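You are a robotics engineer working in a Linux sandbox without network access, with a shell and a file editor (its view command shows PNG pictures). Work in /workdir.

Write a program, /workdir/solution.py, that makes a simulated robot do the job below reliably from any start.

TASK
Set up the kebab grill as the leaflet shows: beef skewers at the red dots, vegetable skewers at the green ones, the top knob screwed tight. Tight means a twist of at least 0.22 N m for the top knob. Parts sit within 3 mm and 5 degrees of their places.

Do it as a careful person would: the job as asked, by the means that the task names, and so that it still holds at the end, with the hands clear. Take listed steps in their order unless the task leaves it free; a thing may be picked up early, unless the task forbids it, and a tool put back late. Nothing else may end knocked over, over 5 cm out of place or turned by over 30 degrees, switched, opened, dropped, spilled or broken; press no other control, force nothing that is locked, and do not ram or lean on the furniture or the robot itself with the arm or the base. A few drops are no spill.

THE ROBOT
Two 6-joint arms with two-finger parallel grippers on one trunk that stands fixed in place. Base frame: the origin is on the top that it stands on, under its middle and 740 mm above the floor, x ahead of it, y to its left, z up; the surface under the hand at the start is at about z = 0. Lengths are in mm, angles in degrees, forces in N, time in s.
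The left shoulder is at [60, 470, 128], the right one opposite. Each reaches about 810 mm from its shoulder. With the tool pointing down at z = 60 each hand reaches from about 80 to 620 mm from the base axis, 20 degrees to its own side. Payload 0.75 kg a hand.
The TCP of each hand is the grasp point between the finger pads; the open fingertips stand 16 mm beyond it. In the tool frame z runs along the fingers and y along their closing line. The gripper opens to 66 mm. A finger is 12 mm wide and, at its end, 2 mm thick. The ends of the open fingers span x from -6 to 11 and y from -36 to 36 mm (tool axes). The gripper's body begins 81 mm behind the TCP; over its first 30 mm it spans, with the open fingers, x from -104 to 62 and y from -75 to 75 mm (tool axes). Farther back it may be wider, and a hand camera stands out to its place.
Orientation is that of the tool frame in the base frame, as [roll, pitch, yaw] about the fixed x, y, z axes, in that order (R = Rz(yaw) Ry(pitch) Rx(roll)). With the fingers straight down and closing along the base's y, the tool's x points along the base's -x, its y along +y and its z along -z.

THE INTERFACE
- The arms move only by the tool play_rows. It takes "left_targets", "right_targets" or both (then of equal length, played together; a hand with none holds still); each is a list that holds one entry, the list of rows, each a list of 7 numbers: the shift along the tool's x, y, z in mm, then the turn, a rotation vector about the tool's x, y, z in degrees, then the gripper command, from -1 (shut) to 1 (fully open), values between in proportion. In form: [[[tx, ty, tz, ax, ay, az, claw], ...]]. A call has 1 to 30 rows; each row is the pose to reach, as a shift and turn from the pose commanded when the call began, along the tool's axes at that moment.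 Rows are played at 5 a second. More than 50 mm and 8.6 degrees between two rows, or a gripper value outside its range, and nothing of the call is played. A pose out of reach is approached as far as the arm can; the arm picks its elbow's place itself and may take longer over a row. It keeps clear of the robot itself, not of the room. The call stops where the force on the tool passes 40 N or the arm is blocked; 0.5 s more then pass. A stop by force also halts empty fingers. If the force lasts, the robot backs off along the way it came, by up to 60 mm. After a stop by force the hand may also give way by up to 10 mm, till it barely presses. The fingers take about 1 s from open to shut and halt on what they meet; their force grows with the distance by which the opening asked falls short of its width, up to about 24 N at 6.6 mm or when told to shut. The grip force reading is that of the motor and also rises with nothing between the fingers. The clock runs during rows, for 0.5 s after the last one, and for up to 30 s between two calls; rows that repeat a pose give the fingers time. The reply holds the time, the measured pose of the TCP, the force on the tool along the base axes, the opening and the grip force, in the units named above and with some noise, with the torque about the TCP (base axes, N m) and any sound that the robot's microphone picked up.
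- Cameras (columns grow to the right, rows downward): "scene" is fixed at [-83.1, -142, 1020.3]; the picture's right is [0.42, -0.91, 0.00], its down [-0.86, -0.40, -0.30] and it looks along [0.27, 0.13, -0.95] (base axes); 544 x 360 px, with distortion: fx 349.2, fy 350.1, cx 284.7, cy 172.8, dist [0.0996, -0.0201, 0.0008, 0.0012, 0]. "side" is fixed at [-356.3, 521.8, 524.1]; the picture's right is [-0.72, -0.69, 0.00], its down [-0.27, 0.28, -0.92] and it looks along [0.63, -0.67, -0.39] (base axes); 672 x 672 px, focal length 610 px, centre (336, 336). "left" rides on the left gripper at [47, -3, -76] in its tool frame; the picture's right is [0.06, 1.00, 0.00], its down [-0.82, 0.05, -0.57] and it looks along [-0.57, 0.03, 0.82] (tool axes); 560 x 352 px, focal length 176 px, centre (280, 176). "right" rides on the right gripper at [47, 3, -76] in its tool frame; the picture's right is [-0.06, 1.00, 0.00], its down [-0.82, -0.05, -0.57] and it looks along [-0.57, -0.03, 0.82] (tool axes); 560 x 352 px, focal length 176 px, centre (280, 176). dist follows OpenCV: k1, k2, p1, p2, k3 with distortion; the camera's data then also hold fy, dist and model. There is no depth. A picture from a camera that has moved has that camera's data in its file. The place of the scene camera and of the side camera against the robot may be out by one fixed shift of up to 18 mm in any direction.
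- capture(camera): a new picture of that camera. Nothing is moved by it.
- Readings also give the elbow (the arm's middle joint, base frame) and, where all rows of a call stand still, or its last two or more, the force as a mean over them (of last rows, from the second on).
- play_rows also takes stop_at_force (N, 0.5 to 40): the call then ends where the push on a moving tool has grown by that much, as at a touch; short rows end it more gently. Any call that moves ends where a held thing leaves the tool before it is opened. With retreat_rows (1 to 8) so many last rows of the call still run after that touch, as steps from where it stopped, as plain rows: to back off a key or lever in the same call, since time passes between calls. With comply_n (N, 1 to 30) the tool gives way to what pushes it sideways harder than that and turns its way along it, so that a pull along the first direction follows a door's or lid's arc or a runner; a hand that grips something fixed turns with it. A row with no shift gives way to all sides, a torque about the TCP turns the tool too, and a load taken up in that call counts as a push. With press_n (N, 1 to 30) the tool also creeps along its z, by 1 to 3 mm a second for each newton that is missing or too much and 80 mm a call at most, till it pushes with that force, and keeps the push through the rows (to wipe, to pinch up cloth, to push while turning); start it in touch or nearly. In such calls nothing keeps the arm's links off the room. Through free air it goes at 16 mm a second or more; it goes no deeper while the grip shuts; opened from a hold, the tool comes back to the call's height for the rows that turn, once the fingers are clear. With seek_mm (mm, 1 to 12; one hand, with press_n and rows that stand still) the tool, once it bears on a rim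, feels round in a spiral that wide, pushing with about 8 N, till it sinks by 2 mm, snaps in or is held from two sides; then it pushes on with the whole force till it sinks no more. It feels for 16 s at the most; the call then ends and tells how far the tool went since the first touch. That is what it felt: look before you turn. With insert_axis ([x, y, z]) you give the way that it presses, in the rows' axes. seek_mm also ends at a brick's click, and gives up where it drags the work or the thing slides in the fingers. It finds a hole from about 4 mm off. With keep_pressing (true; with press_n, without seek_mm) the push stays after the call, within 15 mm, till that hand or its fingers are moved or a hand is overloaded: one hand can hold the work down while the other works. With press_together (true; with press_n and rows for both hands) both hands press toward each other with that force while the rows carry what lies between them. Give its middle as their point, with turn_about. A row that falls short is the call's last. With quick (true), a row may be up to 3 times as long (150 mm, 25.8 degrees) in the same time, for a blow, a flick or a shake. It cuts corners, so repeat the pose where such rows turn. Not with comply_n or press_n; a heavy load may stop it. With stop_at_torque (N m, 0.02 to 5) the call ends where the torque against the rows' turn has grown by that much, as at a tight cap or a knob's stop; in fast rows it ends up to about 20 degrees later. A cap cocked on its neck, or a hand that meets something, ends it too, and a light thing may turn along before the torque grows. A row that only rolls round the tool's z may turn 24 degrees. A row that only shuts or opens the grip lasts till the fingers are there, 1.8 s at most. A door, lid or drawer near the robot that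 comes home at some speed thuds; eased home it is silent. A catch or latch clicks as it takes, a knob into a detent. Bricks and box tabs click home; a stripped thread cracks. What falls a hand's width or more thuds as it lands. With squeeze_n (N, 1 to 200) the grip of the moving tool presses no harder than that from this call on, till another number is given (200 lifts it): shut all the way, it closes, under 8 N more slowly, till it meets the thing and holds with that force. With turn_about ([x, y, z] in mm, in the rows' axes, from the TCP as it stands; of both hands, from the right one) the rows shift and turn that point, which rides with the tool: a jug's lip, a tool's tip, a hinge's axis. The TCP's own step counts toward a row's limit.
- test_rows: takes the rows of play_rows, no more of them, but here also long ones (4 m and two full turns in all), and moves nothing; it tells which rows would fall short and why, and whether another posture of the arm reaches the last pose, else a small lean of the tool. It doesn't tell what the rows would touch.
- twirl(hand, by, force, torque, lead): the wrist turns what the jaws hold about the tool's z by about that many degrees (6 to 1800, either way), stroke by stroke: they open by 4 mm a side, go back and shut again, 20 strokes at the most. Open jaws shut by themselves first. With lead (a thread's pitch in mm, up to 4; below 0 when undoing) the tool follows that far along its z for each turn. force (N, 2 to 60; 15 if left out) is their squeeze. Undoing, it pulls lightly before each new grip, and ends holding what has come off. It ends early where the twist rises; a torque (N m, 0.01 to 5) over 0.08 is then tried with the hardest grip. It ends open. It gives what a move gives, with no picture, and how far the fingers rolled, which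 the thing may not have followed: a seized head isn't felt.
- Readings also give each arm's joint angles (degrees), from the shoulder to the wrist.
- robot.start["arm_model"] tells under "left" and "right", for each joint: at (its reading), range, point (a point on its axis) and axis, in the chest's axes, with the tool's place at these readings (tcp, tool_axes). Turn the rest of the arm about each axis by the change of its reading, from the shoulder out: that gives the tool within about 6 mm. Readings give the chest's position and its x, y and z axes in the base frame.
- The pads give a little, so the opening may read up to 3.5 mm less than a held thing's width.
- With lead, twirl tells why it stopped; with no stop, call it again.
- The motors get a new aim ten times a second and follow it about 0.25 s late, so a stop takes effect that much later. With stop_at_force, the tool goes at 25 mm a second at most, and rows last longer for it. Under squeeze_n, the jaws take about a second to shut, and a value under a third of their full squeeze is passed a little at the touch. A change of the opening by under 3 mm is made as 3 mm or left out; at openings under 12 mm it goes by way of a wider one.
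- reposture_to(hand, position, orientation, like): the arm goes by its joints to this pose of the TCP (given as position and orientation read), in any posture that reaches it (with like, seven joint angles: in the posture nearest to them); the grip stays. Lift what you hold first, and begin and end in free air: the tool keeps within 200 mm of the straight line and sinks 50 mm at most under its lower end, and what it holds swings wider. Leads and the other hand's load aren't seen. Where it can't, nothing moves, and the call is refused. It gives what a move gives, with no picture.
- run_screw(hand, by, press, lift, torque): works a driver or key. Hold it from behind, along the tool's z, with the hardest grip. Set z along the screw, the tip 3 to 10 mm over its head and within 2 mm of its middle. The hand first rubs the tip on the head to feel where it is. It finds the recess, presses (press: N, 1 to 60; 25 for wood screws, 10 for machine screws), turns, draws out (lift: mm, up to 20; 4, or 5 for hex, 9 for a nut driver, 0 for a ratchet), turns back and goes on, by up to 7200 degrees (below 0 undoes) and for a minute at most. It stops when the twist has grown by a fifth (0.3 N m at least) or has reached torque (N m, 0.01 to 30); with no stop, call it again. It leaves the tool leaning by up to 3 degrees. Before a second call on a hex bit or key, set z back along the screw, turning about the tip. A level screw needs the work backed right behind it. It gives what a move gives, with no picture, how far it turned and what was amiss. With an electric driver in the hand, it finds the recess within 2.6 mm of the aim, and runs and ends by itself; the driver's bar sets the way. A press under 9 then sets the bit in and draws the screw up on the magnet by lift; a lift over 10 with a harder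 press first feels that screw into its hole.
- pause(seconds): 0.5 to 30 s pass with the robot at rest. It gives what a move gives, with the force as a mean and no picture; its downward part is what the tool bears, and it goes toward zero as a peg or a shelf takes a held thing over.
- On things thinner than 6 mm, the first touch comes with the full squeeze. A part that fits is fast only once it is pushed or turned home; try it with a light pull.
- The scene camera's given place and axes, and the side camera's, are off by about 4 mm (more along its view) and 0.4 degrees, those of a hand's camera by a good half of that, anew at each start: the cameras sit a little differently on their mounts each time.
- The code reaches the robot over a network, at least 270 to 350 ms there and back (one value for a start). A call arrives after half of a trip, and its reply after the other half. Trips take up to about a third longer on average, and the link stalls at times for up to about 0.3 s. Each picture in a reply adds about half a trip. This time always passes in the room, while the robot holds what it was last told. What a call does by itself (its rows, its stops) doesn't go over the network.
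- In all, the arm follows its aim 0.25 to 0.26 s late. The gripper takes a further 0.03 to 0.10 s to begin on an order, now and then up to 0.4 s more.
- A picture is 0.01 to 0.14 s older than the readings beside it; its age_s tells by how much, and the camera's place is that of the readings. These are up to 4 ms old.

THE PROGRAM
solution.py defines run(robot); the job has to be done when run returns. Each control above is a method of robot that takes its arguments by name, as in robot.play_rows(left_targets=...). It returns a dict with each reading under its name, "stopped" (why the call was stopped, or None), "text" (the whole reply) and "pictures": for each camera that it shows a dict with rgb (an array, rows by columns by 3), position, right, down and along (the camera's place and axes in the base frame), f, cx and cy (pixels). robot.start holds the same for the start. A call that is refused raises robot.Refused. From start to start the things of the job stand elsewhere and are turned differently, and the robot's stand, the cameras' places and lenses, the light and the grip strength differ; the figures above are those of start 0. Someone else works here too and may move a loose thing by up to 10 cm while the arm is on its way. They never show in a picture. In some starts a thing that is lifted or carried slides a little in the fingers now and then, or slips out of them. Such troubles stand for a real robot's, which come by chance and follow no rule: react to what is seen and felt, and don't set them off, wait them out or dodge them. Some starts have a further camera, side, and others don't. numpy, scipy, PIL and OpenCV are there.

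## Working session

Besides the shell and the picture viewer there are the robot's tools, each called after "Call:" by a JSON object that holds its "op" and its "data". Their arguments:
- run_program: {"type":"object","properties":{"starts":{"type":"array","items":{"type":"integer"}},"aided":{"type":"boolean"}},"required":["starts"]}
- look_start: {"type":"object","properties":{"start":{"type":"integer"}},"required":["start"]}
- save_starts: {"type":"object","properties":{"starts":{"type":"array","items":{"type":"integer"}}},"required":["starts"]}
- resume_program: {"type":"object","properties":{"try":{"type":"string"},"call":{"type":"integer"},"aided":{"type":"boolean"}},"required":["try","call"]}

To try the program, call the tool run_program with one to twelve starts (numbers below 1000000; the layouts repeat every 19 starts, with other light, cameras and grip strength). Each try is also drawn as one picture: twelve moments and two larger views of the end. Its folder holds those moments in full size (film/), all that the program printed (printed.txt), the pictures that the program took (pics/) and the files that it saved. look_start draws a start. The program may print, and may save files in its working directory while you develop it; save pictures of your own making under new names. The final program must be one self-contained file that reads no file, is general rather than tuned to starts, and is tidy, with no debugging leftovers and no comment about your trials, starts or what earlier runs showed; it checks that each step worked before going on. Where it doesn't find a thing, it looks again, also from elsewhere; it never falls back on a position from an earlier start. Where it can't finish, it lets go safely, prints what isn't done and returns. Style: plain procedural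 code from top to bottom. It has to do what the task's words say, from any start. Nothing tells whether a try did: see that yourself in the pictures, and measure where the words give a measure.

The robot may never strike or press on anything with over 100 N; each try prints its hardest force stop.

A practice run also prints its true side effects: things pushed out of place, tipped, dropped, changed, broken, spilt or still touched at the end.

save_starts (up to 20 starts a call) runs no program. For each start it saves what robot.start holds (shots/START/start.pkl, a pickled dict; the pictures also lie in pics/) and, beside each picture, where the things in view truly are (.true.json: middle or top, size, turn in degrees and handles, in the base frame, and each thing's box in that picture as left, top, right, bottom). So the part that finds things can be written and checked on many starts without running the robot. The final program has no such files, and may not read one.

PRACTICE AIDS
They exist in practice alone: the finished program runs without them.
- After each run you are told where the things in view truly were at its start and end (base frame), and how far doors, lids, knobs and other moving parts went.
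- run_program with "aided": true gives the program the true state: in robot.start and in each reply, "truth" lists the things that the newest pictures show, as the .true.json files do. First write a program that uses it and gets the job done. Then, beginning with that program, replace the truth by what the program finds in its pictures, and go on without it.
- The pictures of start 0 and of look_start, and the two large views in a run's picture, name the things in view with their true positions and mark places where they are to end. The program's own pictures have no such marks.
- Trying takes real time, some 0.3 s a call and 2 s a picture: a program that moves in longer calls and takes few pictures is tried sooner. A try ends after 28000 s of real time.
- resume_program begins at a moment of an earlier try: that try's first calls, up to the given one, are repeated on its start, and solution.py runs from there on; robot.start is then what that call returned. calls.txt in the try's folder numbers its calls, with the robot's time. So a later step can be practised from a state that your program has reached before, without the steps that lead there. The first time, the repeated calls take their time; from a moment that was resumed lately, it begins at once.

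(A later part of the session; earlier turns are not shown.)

```bash
cd /workdir && sed -n 431,840p src/h_work.py
```

```text
        find_base(h)
        if not on_seat(part, place):
            trouble("the base has been moved")
        return True
    return sits_well(part, place) or part["touches"] > 2 and (on_seat(part, place) or z < SEATS[kind][3])


def take(h, part, G):
    """Goes to the part and grips it, the star anew till it is held by the flats of its hub; gives the grasp."""
    for a in rad([0, 15, -15]):
        turned = frame(R=turn(2, a)) @ G
        approach(h, part, turned)
        T = part["T"]
        grip(h, part, turned)
        if part["kind"] != "star" or arms[h]["opening"] < HUB_FLATS or a < 0:
            return turned
        release(h, part)
        part["T"] = T
        mark_part(part)


def mount(h, part, G, place):
    """Takes the part and sets it in its place; where it doesn't sit well, grips it again and presses it home."""
    kind, G = part["kind"], take(h, part, G)
    if on_seat(part, place):
        seat = frame(seat_of(kind, place)[:3, 3], part["T"][:3, :3])
    else:
        lift(h, part)
        seat = insert(h, part, place)
    for attempt in range(4):
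        if leave(h, part, place, seat):
            note_placed(part, place)
            return
        if attempt < 3:
            grip(h, part, G)
            if not push_home(h, part, seat, -7):
                break
    trouble("the %s doesn't stay in its place" % kind)


def look_at_top():
    """Pictures of the top of the grill from two sides."""
    views = look_round(apply(grill["T"], [0, 0, 240]), 66, (110, 260))
    if not views:
        trouble("there is no way to look at the top of the grill")
    if not all(fit_base(view, 0.8, False) for view in views):
        find_base(views[-1]["hand"])
    return views


def sight_handles(views, reach):
    """Notes how the skewers on the grill lean; gives those whose handles were seen."""
    seen = []
    for part in set_skewers():
        T, share = locate(views, part["kind"], frame(seat_of(part["kind"], part["place"])[:3, 3]), reach, 0.5)
        log("handle", part["place"], share, apply(frame(R=turn(2, -part["place"] * np.pi / 3)) @ inv(seat_of(part["kind"], part["place"])), T[:3, 3]))
        if share > 0.5:
            part["T"] = T
            seen.append(part)
    return seen


def handles_ready():
    """Whether the skewers lean as the star needs it; the first one that doesn't counts as loose again."""
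    if len(sight_handles(look_at_top(), 10)) < 6:
        sight_handles(look_at_top(), 10)
    for part in set_skewers():
        if not sits_well(part, part["place"]) and part["touches"] < 6:
            note_loose(part)
            return False
    return True


def check_rings(star):
    """Looks whether the star is down with a handle in each of its rings; if not, it counts as loose again."""
    views = look_at_top()
    T, share = locate(views, "star", above_seat("star", star_at(0)), 3, 4.0)
    star.update(T=T if share > 0.5 else star["T"], checked=True)
    rings = apply(star["T"], polar(PEGS, AZIMUTHS[::6]))
    apart = [norm((rings - part["T"][:3, 3])[:, :2], axis=1).min() for part in sight_handles(views, 16)]
    log("rings", share, apply(inv(star_at(0)), T[:3, 3]), deg(star_turn(star)), np.array(apart), deg(best_turn()))
    if star["touches"] < 6 and (not on_seat(star, None) or max(apart, default=0) > 11):
        note_loose(star)
        trouble("a handle has missed its ring")


def star_at(a):
    return seat_of("star", None) @ frame(R=turn(2, a))


def star_turn(star):
    return wrap(bearing((inv(grill["T"]) @ star["T"])[:3, 0]), np.pi / 3)


def best_turn():
    """The turn of the star at which it holds the skewers most upright."""
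    return STAR_TURN * np.clip(leans() / 2, -1, 1).mean()


def star_is_true(star):
    return abs(star_turn(star) - best_turn()) < rad(1.2 + 0.2 * star["touches"]) or star["touches"] > 7


def true_star(star):
    """Turns the star by one of its rings, caged between the fingers."""
    ends, back = (star_at(star_turn(star)), star_at(best_turn())), frame([0, 0, -BACK])
    G = np.vstack([grasp_pose("ring", rad(tilt), roll, np.pi - roll + rad([0, -20, 20])) for tilt in GRASPS["ring"][4] for roll in (0, np.pi)])
    G = (frame(R=turn(2, AZIMUTHS[::6])) @ frame([PEGS, 0, 0]) @ G[:, None]).reshape(-1, 4, 4)
    room = np.array([np.min([room_to_set(h, GRASPS["ring"][2:4], T @ G, 0, [star["name"]]) for T in ends], 0) for h in HANDS])
    i, k = np.unravel_index(np.argmax(np.minimum(room, 13) - np.linspace(0, 3, len(G))), room.shape)
    h, G = HANDS[i], G[k]
    log("TRUE", h, room[i, k], deg(np.arccos(-G[2, 2])), deg(star_turn(star)), deg(best_turn()))
    star["touches"] += 1
    park(OTHER[h])
    set_grip(h, 43)
    if room[i, k] < 3 or not travel(h, ik(h, ends[0] @ G @ back)):
        trouble("there is no way to the star's rings")
    bot["busy"] = h, star
    glide(h, ends[0] @ G, 0.3)
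    set_grip(h, 26, 2)
    glide(h, ends[1] @ G, 0.1)
    settle(h, (0, 0, 10), 0.7, 3)
    log("caged", miss_at(h, (0, 0, 10)), arms[h]["opening"])
    set_grip(h, 43, 2)
    glide(h, ends[1] @ G @ back, 0.3)
    star.update(T=ends[1], checked=False)


# ---------------------------------------------------------------- screwing the knob down

PITCH, TIGHT = 1.25, 0.33


def knob_poses(G, a, z):
    return seat_of("knob", None) @ frame(polar(0, a, z), turn(2, a)) @ G


def stroke_lengths(h, G, skip):
    """By how many steps the arm can turn the knob clockwise from each of the azimuths."""
    T = knob_poses(G, AZIMUTHS, 0)
    q = ik(h, T)
    fits = (room_for(h, np.stack([T, raised(T, -10)]), 48, skip).min(0) > 9) & (np.abs(q - np.roll(q, 1, 0)).max(1) < 0.6)
    return [max(int(np.argmin(np.r_[np.roll(fits[::-1], k + 1)[:30], False])) - 1, 0) for k in range(len(fits))]


def knob_height(h, z):
    """The knob's height over its seat in a new picture, or None if it isn't seen near that height."""
    seat = seat_of("knob", None)
    T, share = locate([look(h)], "knob", np.array([raised(seat, z + dz) for dz in (0, -3, 3)]), 2, 2.0)
    log("knob at", share, apply(inv(seat), T[:3, 3]))
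    return T[2, 3] - seat[2, 3] if share > 0.42 else None


def tighten(h, part, G, high, z):
    """Turns the knob on in small steps, reading the twist beyond that of the open hand; True once it is tight."""
    twists = []
    for k, a in enumerate(high - rad(np.arange(3, 49, 3))):
        if k == 3:
            set_grip(h, 0)
            check_hold(h, part)
        play(h, [ik(h, knob_poses(G, a, z))] * 3)
        twists.append(bot["reply"][h + "_moment"][2])
        net = np.array(twists[3:]) - np.median(twists[:3])
        log("  twist", 100 * np.array(twists[-1:]), 100 * net[-1:], arms[h]["opening"])
        if len(net) > 1 and net[-2:].min() > TIGHT:
            return True
    return np.median(net[-6:]) > 0.25


def screw_down(part):
    """Turns the knob down the stud, stroke by stroke, till it is tight."""
    ways = [(h, grasp_pose("knob", rad(tilt), 0)) for h in HANDS for tilt in (20, 28)]
    lengths = np.array([stroke_lengths(h, G, [part["name"]]) for h, G in ways])
    i, k = np.unravel_index(np.argmax(lengths - np.array([0, 2, 0, 2])[:, None]), lengths.shape)
    (h, G), high, low = ways[i], AZIMUTHS[k], AZIMUTHS[k] - lengths[i, k] * AZIMUTHS[1]
    a, z, drop = (high + low) / 2, part["T"][2, 3] - seat_of("knob", None)[2, 3], PITCH * (high - low) / (2 * np.pi)
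    log("range", deg(low), deg(high), z, i)
    bot["busy"] = h, part
    park(OTHER[h])
    set_grip(h, 52)
    if high - low < rad(50) or not travel(h, ik(h, knob_poses(G, a, z) @ frame([0, 0, -BACK]))):
        trouble("there is no way back to the knob")
    z = knob_height(h, z)
    if z is None:
        trouble("the knob isn't on the stud")
    glide(h, knob_poses(G, a, z), 0.3)
    stiff = False
    for stroke in range(int(14 * PITCH / drop)):
        follow(h, ik(h, knob_poses(G, np.linspace(a, high, 60), z)), 1.15)
        settle(h, (0, 0, 8), 1.5, 2)
        seen = knob_height(h, z) if stiff or stroke % 4 == 3 else None
        z = z if seen is None else (z + seen) / 2
        if stiff and tighten(h, part, G, high, z):
            break
        if not stiff:
            set_grip(h, 0)
            check_hold(h, part)
        start = high - stiff * rad(48)
        stiff = follow(h, ik(h, knob_poses(G, np.linspace(start, low, 60), np.linspace(z, z - drop, 60))), 1.0, stop_at_torque=0.2)
        a = low + wrap(bearing((inv(knob_poses(G, low, 0) @ inv(G)) @ arms[h]["T"] @ inv(G))[:3, 0]) - (high - low) / 2) + (high - low) / 2
        z = max(z - drop * (high - a) / (high - low), -10)
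        log("stroke", stroke, stiff, deg(a), z, apply(inv(seat_of("knob", None)), apply(arms[h]["T"], inv(G)[:3, 3])), bot["reply"][h + "_force"], 100 * np.array(bot["reply"][h + "_moment"]), arms[h]["opening"])
        set_grip(h, 46)
        if stiff:
            renew_aim(h)
    else:
        trouble("the knob doesn't get tight")
    set_grip(h, 50, 2)
    glide(h, fk(h, arms[h]["goal"]) @ frame([0, 0, -BACK]), 0.3)
    if z > -3.5:
        trouble("the knob is stuck high on the stud")
    part["tight"] = True


# ---------------------------------------------------------------- after a trouble

def rests_at(part, spots, tilt):
    """The poses, turned every way, at which the held part touches the table at the spots when it is tilted about the closing line."""
    kind = part["kind"]
    R = Rotation.from_rotvec(tilt * unit(part["grasp"][:3, 1] * [1, 1, 0])).as_matrix()
    height = max(min(r, 14 if kind in SKEWERS else r) * abs(np.sin(tilt)) - foot * np.cos(tilt) for r, foot, _ in SHAPES[kind])
    rest = frame(UP * (grill["T"][2, 3] + height + 1) - R[:, 2] * [1, 1, 0] * SHAPES[kind][-1][2] / 2, R)
    return (frame(spots)[:, None] @ frame(R=turn(2, AZIMUTHS[::2])) @ rest).reshape(-1, 4, 4)


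def room_to_return(kind, seats):
    """The room that a hand would have to take a lying part from these poses in its usual way."""
    grasps = [grasp_pose(kind, rad(max(GRASPS[kind][4])), roll, bearing(-seats[0, 2, :3])) for roll in (0, np.pi)]
    return np.max([room_to_set(h, GRASPS[kind][2:4], seats @ G, LIFT) for h in HANDS for G in grasps], 0)


def put_down(h, part):
    """Puts the held part on a free piece of the table, as upright as the arm can; a long one that can't stand is laid down."""
    kind, G = part["kind"], part["grasp"]
    spots = GRID[::8, ::8].reshape(-1, 3)
    spots = spots[(spots[:, 0] > 100) & (spots[:, 0] < 460) & (np.abs(spots[:, 1]) < 320)]
    worth = np.minimum(gap_to_posts(spots[:, None] + 5 * UP, 0, np.vstack(list(posts.values()))), size_of(kind) + 55) - 0.05 * np.abs(spots[:, 1])
    worth += dice.uniform(0, 12, len(spots)) - 0.4 * np.maximum(norm(spots - SHOULDER[h], axis=1) - 540, 0)
    spots = spots[np.argsort(-worth)]
    tilts = [90, -90] if kind in SKEWERS else [0, 90, -90] if kind == "guard" else [0, 20, -20, 40, -40, 60, -60, 90, -90]
    for some, tilt in [(some, tilt) for some in (spots[:14], spots[14:260:5]) for tilt in rad(tilts)]:
        seats = rests_at(part, some, tilt)
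        seats = seats[np.minimum(room_to_set(h, part["jaws"], seats @ G, 50), clearance(h, ik(h, raised(seats @ G, 20)))) > 7]
        if len(seats):
            again = np.minimum(room_to_return(kind, seats), 12) if abs(tilt) > 1.5 else np.zeros(len(seats))
            seats = seats[again > again.max() - 2]
            seat = seats[bring(h, part, seats, 50)]
            log("PUT DOWN", part["name"], deg(tilt), seat[:3, 3], again.max())
            sink(h, part, seat, 0)
            return release(h, part)
    trouble("there is no room to put the %s down" % kind)


def free_hand(h, part):
    """Puts down what the hand still holds, and takes both hands away; gives the pose at which the part was last had."""
    arm = arms[h]
    posts.pop("sweep", None)
    beware()
    last = held_pose(h, part) if len(arm["load"]) else part["T"]
    if len(arm["load"]) and holding(h, part):
        lift(h, part)
        park(OTHER[h])
        put_down(h, part)
        last = part["T"]
    arm["load"] = NOTHING
    posts.pop(part["name"], None)
    (width, spare), part["jaws"] = part["jaws"], GRASPS[part["kind"]][2:4]
    if arm["opening"] < width + 6:
        set_grip(h, width + 0.75 * spare)
    for away in (lambda T: T @ frame([0, 0, -BACK]), lambda T: raised(T, 90)):
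        T = fk(h, arm["goal"])
        gaps = clearance(h, line(h, T, away(T)))
        if gaps.min() > min(gaps[0], 8) - 3:
            glide(h, away(T))
    beware(on_table(last[:3, 3]), [130, 130, min(SHAPES[part["kind"]][-1][2] + 15, max(arm["T"][2, 3] - 40, 20))])
    for hand in (h, OTHER[h]):
        park(hand)
    beware()
    return last


def recover(h, part):
    """Frees the hand and finds the part again, which may have been moved, have fallen, or have slid into its place."""
    kind = part["kind"]
    note_loose(part)
    held = len(arms[h]["load"]) > 0
    last, B = free_hand(h, part), grill["T"]
    if norm((last - B)[:2, 3]) < RIM:
        find_base(h)
        last = grill["T"] @ inv(B) @ last
    if "slot" in part:
        beware(bot["rack"], [190, 190, 205])
        note_rack([look("scene")] + look_round(bot["rack"][:3, 3] + 110 * UP, 130, (230, 400)), 140)
        beware()
        last = part["T"]
    if held:
        part["let go at"] = last
    lasts = [last] + [T for T in [part.get("let go at", last)] if norm((T - last)[:2, 3]) > 40]
    near = [k for k in free_places(kind) if any(norm((T - seat_of(kind, k))[:2, 3]) < 20 for T in lasts)]
    guesses = [part["T"][None]] * int(norm((last - part["T"])[:2, 3]) < 20 and not any(on_seat(part, k, 30) for k in near))
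    find_again(part, [apply(T, [0, 0, SHAPES[kind][-1][2] / 2]) * [1, 1, 0] for T in lasts], guesses + [above_seat(kind, seat_of(kind, k)) for k in near])
    if norm((part["T"] - last)[:2, 3]) > 20 or not upright(part["T"]):
        part.pop("slot", None)
    x, y, z = apply(part["T"], PINCHES[kind][0][0] * UP)
    mark_clutter(x, 55 * (y > 310 and z < 50))
    if kind == "guard" and not upright(part["T"]):
        ends = part["T"], part["T"] @ frame([0, 0, SHAPES[kind][0][2]], turn(0, np.pi))
        part["T"] = max(ends, key=lambda T: choose_move([dict(part, T=T)], [None])[-1])
    for place in free_places(kind):
        if sits_well(part, place) or kind == "knob" and on_seat(dict(part, T=raised(part["T"], 5)), place):
            note_placed(part, place)


def move_aside(part):
    """Takes a part in any way that it can be had, and puts it on a free piece of the table."""
    h, G = choose_pinch(part)
    bot["busy"] = h, part
    approach(h, part, G)
    grip(h, part, G)
    recover(h, part)


# ---------------------------------------------------------------- the job

STEPS = {"collar": [None], "guard": [None], "cup": range(6), SKEWERS[0]: (1, 3, 5), SKEWERS[1]: (0, 2, 4), "star": [None], "knob": [None]}


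def the(kind):
    return next(p for p in parts if p["kind"] == kind)


def free_places(kind):
    return [k for k in STEPS[kind] if not any(p["kind"] == kind and p["placed"] and p["place"] == k for p in parts)]


def still_to_do():
    return [kind for kind in STEPS for _ in free_places(kind)] + ["tightening"] * (not any(p.get("tight") for p in parts))


def do_step(kind):
    """Sets one part of that kind, or brings one nearer to being set."""
    if kind == "tightening":
        return screw_down(the("knob"))
    loose, places = [p for p in parts if p["kind"] == kind and not p["placed"]], free_places(kind)
    if not loose:
        bot["busy"] = HANDS[0], add_part(kind, on_table([280, 0]))
        trouble("a %s is still to be found" % kind)
    astray = [(p, k) for p in loose for k in places if norm((p["T"] - seat_of(kind, k))[:2, 3]) < 35]
    if kind == "star" and astray:
        return move_aside(loose[0])
    if kind == "star" and not handles_ready():
        return None
    if kind == "knob" and not the("star")["checked"]:
        return check_rings(the("star"))
    if kind == "knob" and not star_is_true(the("star")):
        return true_star(the("star"))
    place, part, h, G, room = choose_move([astray[0][0]], [astray[0][1]]) if astray else choose_move(loose, places)
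    log("MOUNT", part["name"], place, h, room, deg(np.arccos(-G[2, 2])), "under" if G[2, 0] < 0 else "over", deg(ik(h, part["T"] @ G)))
    bot["busy"] = h, part
    return mount(h, part, G, place) if room > 2 else move_aside(part)


def assemble():
    """Does the leaflet's steps in their order, and recovers from a limited number of troubles."""
    troubles = 0
    for _ in range(90):
        if not still_to_do() or troubles > 20:
            return
        try:
            if bot["busy"]:
                recover(*bot["busy"])
            bot["busy"] = None
            do_step(still_to_do()[0])
            bot["busy"] = None
        except (RuntimeError, ValueError) as why:
            print("Trying again:", why)
            log("TROUBLE", why)
            beware()
            troubles += 1
        checkpoint("trouble" if bot["busy"] else "step")


def finish():
    """Leaves both hands empty and clear; a part that can't be put on the table is lowered till it rests on something."""
    for _ in range(2):
        try:
            if bot["busy"]:
                free_hand(*bot["busy"])
            for h in HANDS:
                park(h)
            return
        except RuntimeError as why:
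            print("While clearing up:", why)
        for h in [h for h in HANDS if len(arms[h]["load"])]:
            follow(h, line(h, arms[h]["T"], raised(arms[h]["T"], 10 - arms[h]["T"][2, 3])), 0.2, stop_at_force=12)
            set_grip(h, FULL, 3)
            arms[h]["load"] = NOTHING


def run(robot):
    wake(robot)
    try:
        stand_clear()
        survey()
        assemble()
    except Exception as why:
        print("Stopped:", why)
    finish()
    print("Not done: " + ", ".join(still_to_do()) if still_to_do() else "The grill is set up and its knob is tight.")
```

```bash
cd /workdir && cat src/d_move.py src/f_parts.py
```

```text
# ---------------------------------------------------------------- moving

bot = {}
FULL, NOTHING = 66.0, np.zeros((0, 4))
PARK = {"left": rad([10, -45, 105, 0, 95, 0]), "right": rad([-10, -45, 105, 0, 95, 0])}
GIVE = rad([0, 0.18, 0.19, 0.85, 0.55, 0])
STICK = rad([0.25, 0.22, 0.42, 0.15, 0.08, 0.25])


def trouble(why):
    raise RuntimeError(why)


def note_reply(reply):
    bot["reply"] = reply
    for h, arm in arms.items():
        arm["q"] = ik(h, read_pose(reply, h)) + arm["offset"]
        arm["T"] = fk(h, arm["q"])
        arm["opening"] = reply[h + "_opening"]


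def call(name, **arguments):
    try:
        reply = getattr(bot["robot"], name)(**arguments)
    except bot["robot"].Refused as why:
        trouble("a call was refused: %s" % why)
    note_reply(reply)
    return reply


def weight_torques(h, q):
    elbow, wrist, _, _, _, R = chain(h, q)
    masses = ((0.8, 0.35 * SHOULDER[h] + 0.65 * elbow, 2), (0.32, 0.67 * elbow + 0.33 * wrist, 3),
              (0.41, 0.15 * elbow + 0.85 * wrist, 4), (0.67, wrist + 98 * R[:, 2] - 8 * R[:, 0], 6))
    return sum(-0.00981 * m * jacobian(h, q, p)[2] * (np.arange(6) < n) for m, p, n in masses)


def motor_aim(h, q):
    """What the motors must be told for the joints to get to q, against sag and friction."""
    arm = arms[h]
    arm["way"] = np.clip(arm["way"] + (q - arm["goal"]) / rad(0.12), -1, 1)
    arm["goal"] = q
    load = weight_torques(h, q)
    return q - arm["offset"] - GIVE * load + arm["way"] * (STICK + [0, rad(0.065) * abs(load[1]), 0, 0, 0, 0]) + arm["trim"]


def play(h, qs, opening=None, **options):
    """Plays joint angles as rows; the grip goes to the opening, or stays. True if a stop that was asked for ended it."""
    arm = arms[h]
    arm["grip"] = arm["grip"] if opening is None else float(np.clip(2 * opening / FULL - 1, -1, 1))
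    poses = fk(h, np.array([motor_aim(h, q) for q in qs]))
    steps = inv(arm["told"]) @ poses
    rows = np.c_[steps[:, :3, 3], deg(rotvec(steps[:, :3, :3])), np.full(len(steps), arm["grip"])]
    reply = call("play_rows", **{h + "_targets": [rows.tolist()]}, **options)
    arm["told"] = poses[-1]
    if reply["stopped"]:
        forget_aim(h)
        if not options or "left the tool" in reply["stopped"]:
            trouble("a move was " + reply["stopped"])
    return bool(reply["stopped"])


def forget_aim(h):
    """After a stop the motors' aim is known only roughly."""
    arm = arms[h]
    arm.update(goal=arm["q"], way=np.zeros(6), trim=np.zeros(6), sure=False)
    arm["told"] = fk(h, motor_aim(h, arm["q"]))


def renew_aim(h):
    """Gives the motors a known aim where the arm stands, which must be in free air."""
    forget_aim(h)
    T = arms[h]["told"]
    call("reposture_to", hand=h, position=T[:3, 3].tolist(),
         orientation=Rotation.from_matrix(T[:3, :3]).as_euler("xyz", degrees=True).tolist())
    arms[h]["sure"] = True


def follow(h, path, pace=1.0, **options):
    """Moves along rows of joint angles, with soft starts and stops."""
    T = fk(h, path)
    cost = np.maximum.reduce([norm(np.diff(T[:, :3, 3], axis=0), axis=1) / 33, np.abs(np.diff(path, axis=0)).max(1) / rad(8),
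                              norm(rotvec(np.swapaxes(T[:-1, :3, :3], 1, 2) @ T[1:, :3, :3]), axis=1) / rad(6.2)])
    s = np.r_[0, np.cumsum(cost / pace + 1e-9)]
    calls = int(np.ceil(s[-1] / 25))
    for i in range(calls):
        length = s[-1] / calls
        n = int(np.ceil(length)) + (2 if length > 1.5 else 0)
        w = np.minimum(np.minimum(np.arange(n), np.arange(n)[::-1]) + 1, 3)
        t = (i + np.cumsum(w) / w.sum()) * length
        if play(h, np.stack([np.interp(t, s, path[:, j]) for j in range(6)], 1), **options):
            return True
    return False


def line(h, A, B, step=4.0):
    """Joint angles along the straight way between two tool poses."""
    spin = rotvec(B[:3, :3] @ A[:3, :3].T)
    t = np.linspace(0, 1, int(max(norm(B[:3, 3] - A[:3, 3]), 150 * norm(spin)) / step) + 2)[:, None]
    return ik(h, frame(A[:3, 3] + t * (B[:3, 3] - A[:3, 3]), Rotation.from_rotvec(t * spin).as_matrix() @ A[:3, :3]))


def glide(h, T, pace=0.4):
    follow(h, line(h, fk(h, arms[h]["goal"]), T), pace)


def raised(T, dz):
    return frame([0, 0, dz]) @ T


def miss_at(h, point):
    """How far a point of the tool is from where it was sent."""
    return apply(fk(h, arms[h]["goal"]), point) - apply(arms[h]["T"], point)


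def trim_wrist(h, point, gain=0.7):
    """Has the next rows cancel the level miss of a point of the tool, mostly by the wrist, whose joints stick least."""
    arm = arms[h]
    ease = np.array([0.12, 0.05, 0.05, 1, 1, 0.3])
    J = jacobian(h, arm["q"], apply(arm["T"], point))
    J = np.vstack([J[:2], 0.1 * J[2:3], 25 * J[3:]]) * ease
    arm["trim"] = arm["trim"] + gain * ease * np.linalg.solve(J.T @ J + 400 * np.eye(6), J[:2].T @ miss_at(h, point)[:2])


def settle(h, point=(0, 0, 0), within=1.0, tries=5):
    """Repeats the aim with corrections till a point of the tool is where it was sent."""
    arm = arms[h]
    for _ in range(tries):
        miss, lag = miss_at(h, point), arm["goal"] - arm["q"]
        if norm(miss) > 12 or norm(miss[:2]) < within and abs(miss[2]) < 2.5:
            break
        far = np.abs(lag) > rad(0.25)
        if far.any() and (norm(miss[:2]) > 3 or abs(miss[2]) > 2.5):
            arm["trim"] = np.clip(arm["trim"] + 0.6 * lag * far * (arm["way"] * np.sign(lag) > 0.5), -0.015, 0.015)
            arm["way"] = np.where(far, np.sign(lag), arm["way"])
        else:
            trim_wrist(h, point)
        play(h, [arm["goal"]])


def travel(h, q, margin=20.0, level=False):
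    """Moves to the joint angles on a clear path; False if there is none."""
    arm = arms[h]
    if not arm["sure"] or norm(miss_at(h, (0, 0, 0))) > 10:
        renew_aim(h)
    path = level_path(h, fk(h, q), margin) if level else free_path(h, q, margin)
    if path is None:
        return False
    arm["trim"] = np.zeros(6)
    follow(h, path, 0.7 if len(arm["load"]) else 1.0)
    return True


def set_grip(h, opening, rows=1):
    play(h, [arms[h]["goal"]] * rows, opening)


def park(h):
    """Takes the arm to its place of rest; where it must, through the top of the box of unseen things, or first straight up."""
    T, half = slabs["unknown"]
    for margin, sunk, rise in ((25, 0, 0), (12, 0, 0), (12, 40, 0), (12, 80, 0), (12, 999, 0), (8, 999, 40), (4, 999, 40)):
        beware(raised(T, -sunk), half)
        up = line(h, arms[h]["T"], raised(arms[h]["T"], rise))
        if rise and joint_room(h, up).min() > -2:
            follow(h, up, 0.3)
        parked = np.abs(arms[h]["goal"] - PARK[h]).max() < 0.02 or travel(h, PARK[h], margin)
        beware(T, half)
        if parked:
            return
    trouble("the %s arm has no clear way back" % h)


def look(camera):
    """A new picture with the poses of both hands; in that of a hand its fingers are marked as unseen."""
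    view = make_view(bot["robot"].capture(camera=camera)["pictures"][camera])
    view["tools"] = {h: arms[h]["T"] for h in HANDS}
    if camera == "scene":
        view["T"] = bot["scene shift"] @ view["T"]
    else:
        arm = arms[camera]
        view.update(hand=camera, read=ik(camera, view["T"] @ inv(arm["given mount"])))
        place_view(view)
        cover_fingers(view, arm["mount"], arm["opening"])
    return view


def place_view(view):
    arm = arms[view["hand"]]
    view["tool"] = fk(view["hand"], view["read"] + arm["offset"])
    view["T"] = view["tool"] @ arm["mount"]


def viewpoints(h, target, eyes, dip=14.0):
    """Joint angles that put the hand's camera at the eyes, rolled at random, with the target that far above the picture's middle."""
    ahead = unit(target - eyes)
    R = turn(2, bearing(ahead)) @ turn(1, np.arccos(ahead[:, 2])) @ turn(2, dice.uniform(-np.pi, np.pi, len(eyes))) @ turn(0, rad(-dip))
    return ik(h, frame(eyes, R) @ inv(arms[h]["mount"]))


def peer(h, P, walls, distances, rises, liking=lambda way: 1.0):
    """Takes the hand to where its camera sees the points past the walls, and gives its picture; None if it finds no such place."""
    arm, middle, n = arms[h], P.mean(0), 4000
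    far, rise = dice.uniform(*distances, n), rad(dice.uniform(*rises, n))
    ways = polar(np.cos(rise), dice.uniform(-np.pi, np.pi, n), np.sin(rise))
    qs = viewpoints(h, middle, middle + far[:, None] * ways, dice.uniform(-25, 20, n))
    keep = np.flatnonzero(joint_room(h, qs) > 3)[:900]
    qs, far, ways, blank = qs[keep], far[keep], ways[keep], arm["blank"]
    cameras, walls = fk(h, qs) @ arm["mount"], np.vstack([walls, arm_posts(OTHER[h])])
    seen = sample(blank["open"], project(blank, apply(inv(cameras), P), np.eye(4))) > 0.99
    seen = np.array([(row & unblocked(T[:3, 3], P, walls)).mean() for row, T in zip(seen, cameras)])
    worth = seen ** 4 * liking(ways) / far / (1 + 0.05 * np.abs(qs - arm["q"]).sum(1))
    if arm["opening"] < FULL - 4 and clearance(h, arm["q"], hand_balls(FULL))[0] > 5:
        set_grip(h, FULL)
    best = np.argsort(-worth)
    best = best[seen[best] > 0.6]
    for k in best[clearance(h, qs[best]) > 22][:3]:
        if travel(h, qs[k]):
            log("peer", h, seen[k], far[k], ways[k], float(np.mean(liking(ways[k:k + 1]))))
            return look(h)
    return None


def wake(robot):
    bot.update({"robot": robot, "scene shift": np.eye(4), "busy": None})
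    cv2.setNumThreads(1)
    for h, arm in arms.items():
        blank = make_view(robot.start["pictures"][h])
        mount = inv(read_pose(robot.start, h)) @ blank["T"]
        cover_fingers(blank, mount, FULL - 6)
        blank["open"] = cv2.erode(blank["open"], np.ones((15, 15)), borderValue=0)
        del blank["rgb"]
        arm.update({"blank": blank, "given mount": mount, "mount": mount, "offset": np.zeros(6), "load": NOTHING, "grip": 1.0})
    note_reply(robot.start)
    for h in HANDS:
        forget_aim(h)


# ---------------------------------------------------------------- the parts and how they look

SKEWERS = ("beef skewer", "vegetable skewer")
SHAPES = {"collar": [[28, 0, 10], [20, 0, 20]], "guard": [[23, 0, 164]], "cup": [[26, 0, 13], [10, 0, 42]],
          "star": [[73, 0, 4], [13, 0, 16]], "knob": [[17, 0, 22]], **{k: [[2, 0, 30], [19, 30, 150], [5, 150, 190]] for k in SKEWERS}}
PIECES = {SKEWERS[0]: ((40, 62), (69, 91), (98, 120), (127, 149)), SKEWERS[1]: ((40, 58), (76, 99), (116, 140))}
IN_RACK = 12.0
parts = []


def outline(edges, eye):
    """The edges that lie on the outline of a convex body."""
    normal = unit(np.cross(edges[:, 3:6], edges[:, :3] - eye))
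    normal *= np.where((normal * edges[:, 6:9]).sum(1) < 0, -1, 1)[:, None]
    return edges[((normal @ edges[:, :3].T).max(1) - (normal * edges[:, :3]).sum(1)) < 0.15]


def part_edges(kind, T):
    """The edges of a part that a camera at T in its frame can see."""
    eye, solid = T[:3, 3], [[0, 0, 0.1, 0, 0.1]]
    above = eye[2] > 13 + 0.4 * norm(eye[:2])
    if kind == "collar":
        edges = [ring(27.9, 10.7, 48), ring(18.1, 21, 32), ring(12.3, 21, 28), ring(28, -0.5, 48, side=int(above), eye=eye),
                 ring(12.3, 0, 28), flanks(28, 2, 8, 3, eye), flanks(20.2, 12, 17, 4, eye)]
        solid = [[0, 0, 19, 0.1, 19], [0, 0, 27, 1, 10]]
    elif kind == "guard":
        edges = [flanks(22.4, 152, 162, 4, eye), flanks(22.5, 4, 145, 18, eye)]
        edges += [ring(22.5, z, 36, side=1, eye=eye) for z in (0, 13.5, 56.5, 104, 150.5)]
        if eye[2] > 164 + 0.2 * norm(eye[:2]):
            edges += [ring(22.4, 164, 44), ring(20.8, 164, 44)] + [ring(22.2, z, 36, side=-1, eye=eye) for z in (60, 108.2)]
        else:
            edges += [ring(22.5, z, 36, side=1, eye=eye) for z in (60, 107.5, 164)]
    elif kind == "cup":
        edges = [ring(26.2, 13.5, 44), ring(9.2, 42, 28), ring(4.8, 42, 20), flanks(10, 15, 38, 5 if above else 9, eye)]
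        edges += [ring(24.6, 13.5, 52), ring(20.4, 2.6, 44, side=-1, eye=eye)] if above else [ring(21.5, 0, 40), ring(3.7, 0, 14)]
        solid = [[0, 0, 9, 0.5, 41]] + [[0, 0, 20.5, 0.5, 13], [0, 0, 23.5, 7, 13]] * (not above)
    elif kind == "star":
        edges = [ring(12.7, 16, 24), ring(4.6, 16, 12)]
        for a in np.arange(6) * np.pi / 3:
            edges += [ring(12.2, 3.4, 12, at=polar(PEGS, a)[:2]), ring(9.2, 3.4, 12, at=polar(PEGS, a)[:2])]
            edges += [[np.r_[polar(r, a, 3.6) + polar(3.7, a + s), polar(1, a), polar(1, a + s), 0, 0, 0]]
                      for r in (20, 28, 36, 44) for s in (-np.pi / 2, np.pi / 2)]
        solid = [[0, 0, 12, 0, 15]]
    elif kind == "knob":
        hull = [ring(r, z, 50, -LIGHT) for r, z in ((13.2, 21.4), (16.3, 15.8), (16.3, 6.1), (8, 0))]
        edges = [outline(np.vstack(hull + [flanks(16.3, 8, 14, 3, eye, -LIGHT)]), eye)]
        edges += [ring(13.2, 21.4, 40)] if above else [ring(4, 0, 16), ring(8, 0, 16)] if eye[2] < -40 else []
    else:
        colour = RED if kind == SKEWERS[0] else -RED
        hull = [ring(r, z, 24, colour) for r, z in ((2, 190), (4.7, 183.5), (4.7, 156.5), (3.4, 154.5))]
        edges = [outline(np.vstack(hull + [flanks(4.7, 159, 181, 8, eye, colour)]), eye)]
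    edges = np.vstack(edges)
    return edges[unblocked(eye, edges[:, :3], solid)]


def edge_scores(view, edges, poses):
    """How well the picture shows the edges, for each of their poses against the camera."""
    if "slope" not in view:
        smooth = cv2.GaussianBlur(view["rgb"], (0, 0), 1.0)
        view["slope"] = [cv2.Sobel(smooth, -1, *d) / -8 for d in ((1, 0), (0, 1))]
    edges, scores = np.float32(edges), []
    coloured = edges[:, 9:].any(1)
    for T in np.array_split(np.float32(poses), 1 + len(poses) * len(edges) // 30000):
        (x, y, z), tangent, outward = (np.moveaxis(T[:, :3, :3] @ edges[:, k:k + 3].T + (k == 0) * T[:, :3, 3:], 1, 0) for k in (0, 3, 6))
        x, y = x / np.maximum(z, 1), y / np.maximum(z, 1)
        ax, ay = tangent[0] - x * tangent[2], tangent[1] - y * tangent[2]
        scale = np.copysign(1 / (np.hypot(ax, ay) + 1e-6), (outward[0] - x * outward[2]) * ay - (outward[1] - y * outward[2]) * ax)
        ax, ay = (ax * scale)[..., None], (ay * scale)[..., None]
        uv = np.stack([x, y], -1) * np.float32(view["f"]) + np.float32(view["c"])
        gx, gy = (sample(g, uv) for g in view["slope"])
        fall, stray = gx * ay - gy * ax, gx * ax + gy * ay
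        size, noise, tint = (np.einsum("...i,...i", a, b) for a, b in ((fall, fall), (stray, stray), (fall, edges[:, 9:])))
        s = np.where(coloured, tint, np.sqrt(size) / 1.7) - np.sqrt(noise) / 1.7
        seen = sample(view["open"], uv) > 0.99
        scores.append((seen * s / (np.abs(s) + 2)).sum(1) / np.maximum(seen.sum(1), 0.6 * len(edges) + 1))
    return np.concatenate(scores)


def walls_round(T):
    """The upright cylinders that may hide a part at this pose."""
    rows = np.vstack([group for group in posts.values()]).astype(float)
    return rows[(norm(rows[:, :2] - T[:2, 3], axis=1) > 25) & (rows[:, 4] > T[2, 3] + 3)]


def best_fit(views, model, poses, score, cost, middle, spread, tries):
    """Refines the best-scoring poses of a part about a point of its axis; returns the winner and the share of its edges that agree."""
    probes = apply(poses, middle * UP + 25 * np.vstack([np.eye(3), -np.eye(3)]))
    apart = norm(probes[0].mean(0) - views[0]["T"][:3, 3]) / 55
    score, best = score - cost, (0.0, poses[np.argmin(cost)], 0.0)
    for _ in range(tries):
        k = np.argmax(score)
        pivot, doubt = spread(poses[k])
        P = frame(probes[k].mean(0), pivot)
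        rest = inv(poses[k]) @ P
        shots = [(v, lambda u, v=v: rest @ inv(P @ nudge(u)) @ v["T"], lambda C, v=v: model(v, C)) for v in views]
        u, _, share, count = fit(shots, np.zeros(6), doubt)
        if share * count >= 12 and share - 2 * cost[k] > best[0]:
            best = share - 2 * cost[k], P @ nudge(u) @ inv(rest), share
        score[norm(probes - probes[k], axis=-1).max(1) < apart] = -9
    return best[1:]


def upright(T):
    return T[2, 2] > 0.99


def shifted(T, reach, step):
    """The pose moved to each point of a level grid."""
    shifts = np.arange(-(reach // step), reach // step + 1) * step
    return frame(np.stack(np.meshgrid(shifts, shifts, 0.0), -1).reshape(-1, 3) + T[:3, 3], T[:3, :3])


def locate(views, kind, starts, reach, rise=0.2, tries=4, lean=1e-4):
    """Looks for a part within reach of one or more supposed poses; returns its pose and the share of its edges that agree."""
    starts, middle = starts.reshape(-1, 4, 4), 172 if kind in SKEWERS else SHAPES[kind][-1][2] / 2
    if kind == "star":
        starts = (starts[:, None] @ frame(R=turn(2, rad(np.arange(-30, 30, 3) if reach > 9 else np.arange(-14, 15, 2))))).reshape(-1, 4, 4)
    walls = walls_round(starts[0])

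    def model(view, C):
        edges = part_edges(kind, C)
        return edges[unblocked(view["T"][:3, 3], apply(view["T"] @ inv(C), edges[:, :3]), walls)]

    def spread(T):
        tilt = lean if upright(T) else 0.01 if kind in SKEWERS else 0.04
        return np.eye(3), [3, 3, rise if upright(T) else 2, tilt, tilt, 1e-4 if upright(T) and kind != "star" else 0.06]

    step = min(norm(v["T"][:3, 3] - apply(starts[0], [0, 0, SHAPES[kind][-1][2]])) for v in views) / 100
    poses = np.array([shifted(T, reach, step) for T in starts])
    score = [np.mean([edge_scores(v, model(v, inv(T) @ v["T"]), inv(v["T"]) @ grid) for v in views], 0) for T, grid in zip(starts, poses)]
    cost = 0.014 / max(reach, 14) * norm(poses[..., :3, 3] - starts[:, None, :3, 3], axis=-1)
    return best_fit(views, model, poses.reshape(-1, 4, 4), np.ravel(score), cost.ravel(), middle, spread, tries)


def food_scores(view, kind, poses):
    """How well the red or green pieces in the picture suit a skewer at each of the poses."""
    u, z = np.meshgrid(np.arange(-20, 21, 2.5), np.arange(10.5, 150, 2.5))
    inside = np.any([(z > a) & (z < b) for a, b in PIECES[kind]], 0)
    weight = (np.where(inside, np.cos(u * np.pi / 25), -0.6 * (np.abs(u) < 11)) * (175 - z)).ravel()
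    image, scores = np.dstack([food_map(view, kind), view["open"]]), []
    for T in np.array_split(poses, 1 + len(poses) // 200):
        food, seen = np.moveaxis(sample(image, beside(view, T, u, z)), -1, 0)
        scores.append(food @ weight / np.maximum(seen @ np.maximum(weight, 0), 0.4 * np.maximum(weight, 0).sum()))
    return np.concatenate(scores)


def food_map(view, kind):
    r, g, b = np.moveaxis(np.log(view["rgb"] + 6), -1, 0)
    tint = np.minimum(r - g, r - 2 * g + b) if kind == SKEWERS[0] else 1.5 * np.minimum(g - r, g - b)
    return np.clip((tint - 0.15) / 0.3, 0, 1) * view["open"]


def beside(view, poses, u, z):
    """Picture places of points beside the axes of the poses, in planes that face the camera."""
    axis = poses[:, None, :3, 2]
    side = unit(np.cross(axis, view["T"][:3, 3] - poses[:, None, :3, 3]))
    return project(view, poses[:, None, :3, 3] + u.reshape(-1, 1) * side + z.reshape(-1, 1) * axis)


def rod_scores(view, poses):
    """How well the bare end of a skewer stands out at each of the poses."""
    u, z = np.meshgrid([-2.8, 0, 2.8], np.arange(6, 32, 1.5))
    left, rod, right = np.moveaxis(sample(view["rgb"], beside(view, poses, u, z)).reshape(len(poses), -1, 3, 3), 2, 0)
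    return norm(np.median(2 * rod - left - right, 1), axis=-1) - norm(np.median(left - right, 1), axis=-1)


def part_balls(kind):
    """Balls (x, y, z, radius) that fill a part."""
    rows = []
    for r, foot, top in SHAPES[kind]:
        size = min(r, max((top - foot) / 2, 4))
        heights = np.linspace(foot + size, top - size, min(int((top - foot) / size), 7)) if top - foot > 2.5 * size else [(foot + top) / 2]
        n = min(int(np.ceil(2 * np.pi * (r - size) / size)), 18)
        rows += [[*p, size] for z in heights for p in polar(r - size, np.linspace(0, 2 * np.pi, max(n, 1), endpoint=False), z)]
    return np.array(rows)


def mark_part(part):
    T = part["T"]
    if upright(T):
        posts[part["name"]] = np.array([[*T[:2, 3], r, T[2, 3] + foot, T[2, 3] + top] for r, foot, top in SHAPES[part["kind"]]])
    else:
        balls = part_balls(part["kind"])
        posts[part["name"]] = np.array([[x, y, r, z - r, z + r] for (x, y, z), r in zip(apply(T, balls[:, :3]), balls[:, 3])])


def add_part(kind, T):
    name = "%s %d" % (kind, 1 + sum(p["kind"] == kind for p in parts))
    parts.append({"kind": kind, "jaws": GRASPS[kind][2:4], "name": name, "T": T, "placed": False, "touches": 0})
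    mark_part(parts[-1])
    return parts[-1]
```

```bash
cd /workdir && cat src/x_dev.py src/y_full.py && cat sub.py && cat dry.py
```

```text
import pickle, time, traceback, base64
LOG=[]; META=[]; COUNT={'calls':0,'pics':0}
np.set_printoptions(precision=1,suppress=True,linewidth=200)
def log(*a):
    if len(LOG)%10==0: open('log.txt','w').write('\n'.join(LOG)+'\n')
    LOG.append('%d %.0fs p%d '%(COUNT['calls'],bot['reply']['clock'],COUNT['pics'])+' '.join('%.2f'%x if isinstance(x,(float,np.floating)) else str(np.array(x)).replace('\n','') if isinstance(x,list) else str(x) for x in a))
class Spy:
    def __init__(s,r): s.r=r; s.start=r.start; s.Refused=r.Refused
    def __getattr__(s,n):
        def f(**k):
            COUNT['calls']+=1; COUNT['pics']+=n=='capture'
            o=getattr(s.r,n)(**k)
            if n!='capture':
                if o.get('stopped') or n not in('play_rows','pause','reposture_to'): log(n,'|',o.get('stopped'),'|',o['text'][:400] if n!='play_rows' else '')
                TRACE.append((COUNT['calls'],n,{a:b for a,b in o.items() if a not in('pictures','truth')}))
            else:
                TRUTH[COUNT['pics']]=o.get('truth')
                if COUNT['pics']==1: log('keys',str(list(o)))
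            return o
        return f
TRACE=[]; TRUTH={}; STATES={}
_look=look
def look(camera):
    v=_look(camera); v['n']=COUNT['pics']; v['opening']=arms[camera]['opening'] if camera in HANDS else 0; META.append(v)
    if STATES: [m.pop(k,None) for m in META[:-6] for k in ('rgb','open','shades','slope')]
    return v
def checkpoint(tag):
    STATES[COUNT['calls']]=pickle.dumps(dict(arms={h:{k:x for k,x in a.items() if k!='blank'} for h,a in arms.items()},posts=posts,slabs=slabs,grill={k:x for k,x in grill.items()},parts=parts,count=COUNT,bot={k:x for k,x in bot.items() if k not in('robot','reply','first scene')})); log('CHECKPOINT',tag)
def restore(robot,d,n):
    O=pickle.load(open(d+'/out.pkl','rb')); S=pickle.loads(O['states'][n]); bot['robot']=robot; cv2.setNumThreads(1)
    for d,k in ((arms,'arms'),(posts,'posts'),(slabs,'slabs'),(grill,'grill'),(COUNT,'count')): d.clear(); d.update(S[k])
    for h in HANDS: arms[h]['blank']=O['arms'][h]['blank']
    bot.update(S['bot']); bot['first scene']=np.float32(O['first']); parts[:]=S['parts']; COUNT['pics']=0; call('pause',seconds=0.5)
def run(robot):
    t0=time.time()
    try: dev_main(Spy(robot))
    except Exception: LOG.append(traceback.format_exc()[-900:]); print(LOG[-1][-90:])
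    finally:
        open('log.txt','w').write('\n'.join(LOG)+'\n')
        keep=[{k:x for k,x in v.items() if k not in('rgb','open','shades','scores','slope')} for v in META]
        pickle.dump(dict(views=keep,arms=arms,grill=grill,parts=parts,posts=posts,trace=TRACE,truth=TRUTH,states=STATES,first=np.uint8(bot.get('first scene',0))),open('out.pkl','wb'))
        import resource; R=resource.getrusage(0); print('real %.0f cpu %.0f+%.0f MB %d'%(time.time()-t0,R.ru_utime,R.ru_stime,R.ru_maxrss/1000))
def dev_main(robot):
    wake(robot)
    try:
        stand_clear(); survey(); log('survey',' '.join('%s%d,%d'%(p['name'][:2],*p['T'][:2,3]) for p in parts)); checkpoint('survey')
        assemble()
    except RuntimeError as why: log('STOP',why); print('Stopped:',why)
    finish(); look('scene')
    print("Not done: " + ", ".join(still_to_do()) if still_to_do() else "done")
def sub(f,a,b,n=1):
    s=open(f).read(); assert s.count(a)==n,(f,a,s.count(a)); open(f,'w').write(s.replace(a,b))
exec(open('t28.py').read().split("if __name__")[0])
OUT=[]
def log(*a):
    if a[0]=='MOUNT': OUT.append('%s:%s%d%s/%d'%(a[1][:2],a[3][0],round(a[5]),a[6][0],a[4]))
    if a[0]=='bring' and not a[1]: OUT.append('FREE')
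    if a[0]=='TROUBLE': OUT.append('TROUBLE %s'%a[1]); raise Exception(a[1])
    if a[0]=='peer': OUT.append('(%.1f %d %.2f)'%(a[2],a[3],a[5]))
    if a[0] in('PINCH','PUT DOWN'): OUT.append(str(a))
    if a[0]=='range': OUT.append('range %d'%(a[2]-a[1]))
def checkpoint(t): pass
locate=lambda v,k,T,*a,**kw:(T.reshape(-1,4,4)[0],1.0)
measure_hold=lambda h,p,v:None
sight_skewer=lambda *a:None
fit_base=lambda v,s,t=0:True
holding=lambda h,p:True
sits_well=lambda p,k:on_seat(p,k)
_fo=foot_of
foot_of=lambda h,p,s:np.maximum(_fo(h,p,s),[-99,-99,0])
_watch=watch
def watch(h,p):
    v=_watch(h,p)
    if v is None: OUT.append('(NONE)')
    return v
_sd=screw_down
def screw_down(p):
    try: _sd(p)
    except RuntimeError as e: OUT.append(str(e)[-12:]); p['tight']=True
if __name__=='__main__':
  for s in map(int,sys.argv[1:]):
    R=setup(s); OUT.clear(); t0=time.time()
    if not any(p['kind']=='star' for p in parts): add_part('star',frame([560,170,0]))
    try: assemble(); finish()
    except Exception as e:
        import traceback; OUT.append(traceback.format_exc()[-600:])
    print(s,' '.join(OUT),'sim %.0f cpu %.0fs'%(R.clock,time.time()-t0),flush=True)
    import resource; print('MB',resource.getrusage(0).ru_maxrss/1000)
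```

```bash
cd /workdir && grep -h "doubt" runs/02[01]_*/log.txt | head -40; echo; grep -H "locate guard" runs/02[01]_*/log.txt | awk '{print $1,$6,$7}' | sed 's/runs.//;s/.log.txt:[0-9]*//' | awk '{a[$1]=a[$1]" "$3} END{for(k in a)print k,a[k]}' | sort; echo; grep -h "TROUBLE" runs/021_*/log.txt | cut -c1-100
```

```text
53 176s p19 doubt guard 0.55 0.67 [481.6  17.7  -0.6]
55 180s p20 doubt collar 0.19 0.97 [ 487.9 -174.4   -0.5]
52 190s p19 doubt guard 0.52 0.56 [ 412.9 -170.7   -0.4]
54 193s p20 doubt guard 0.49 0.26 [ 313.6 -345.8   -0.4]
56 196s p21 doubt guard 0.43 0.36 [ 426.3 -260.7   -0.4]
58 200s p22 doubt guard 0.42 0.23 [ 538.  -338.1   -0.4]
60 205s p23 doubt cup 0.70 0.71 [ 315.  -363.3   -0.3]

020_start301  0.80 0.77
020_start302  0.77 0.70
020_start305  0.72 0.78
020_start310  0.69 0.66
020_start311  0.74 0.75
020_start312  0.67 0.72
020_start313  0.59 0.67
020_start314  0.73 0.69
020_start315  0.61 0.63
020_start316  0.74 0.77
021_start1000  0.68 0.67
021_start1001  0.65 0.63
021_start1002  0.62 0.64
021_start1003  0.71 0.71
021_start1004  0.77 0.75
021_start1005  0.74 0.76
021_start1006  0.72 0.72
021_start1007  0.78 0.79
021_start1008  0.76 0.77
021_start1009  0.72 0.72
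021_start1010  0.72 0.62
021_start1011  0.72 0.70

201 526s p41 TROUBLE a move was stopped in row 8 (right hand): the held thing left the tool; the com
533 1221s p104 TROUBLE a move was stopped in row 8 (left hand): the held thing left the tool; the co
65 215s p25 TROUBLE the collar isn't where it was
97 285s p31 TROUBLE a guard is still to be found
149 419s p39 TROUBLE the cup isn't where it was
413 978s p87 TROUBLE a move was stopped in row 16 (left hand): the held thing left the tool; the com
526 1171s p107 TROUBLE the knob isn't where it was
270 681s p52 TROUBLE a move was stopped in row 8 (right hand): the held thing left the tool; the com
```

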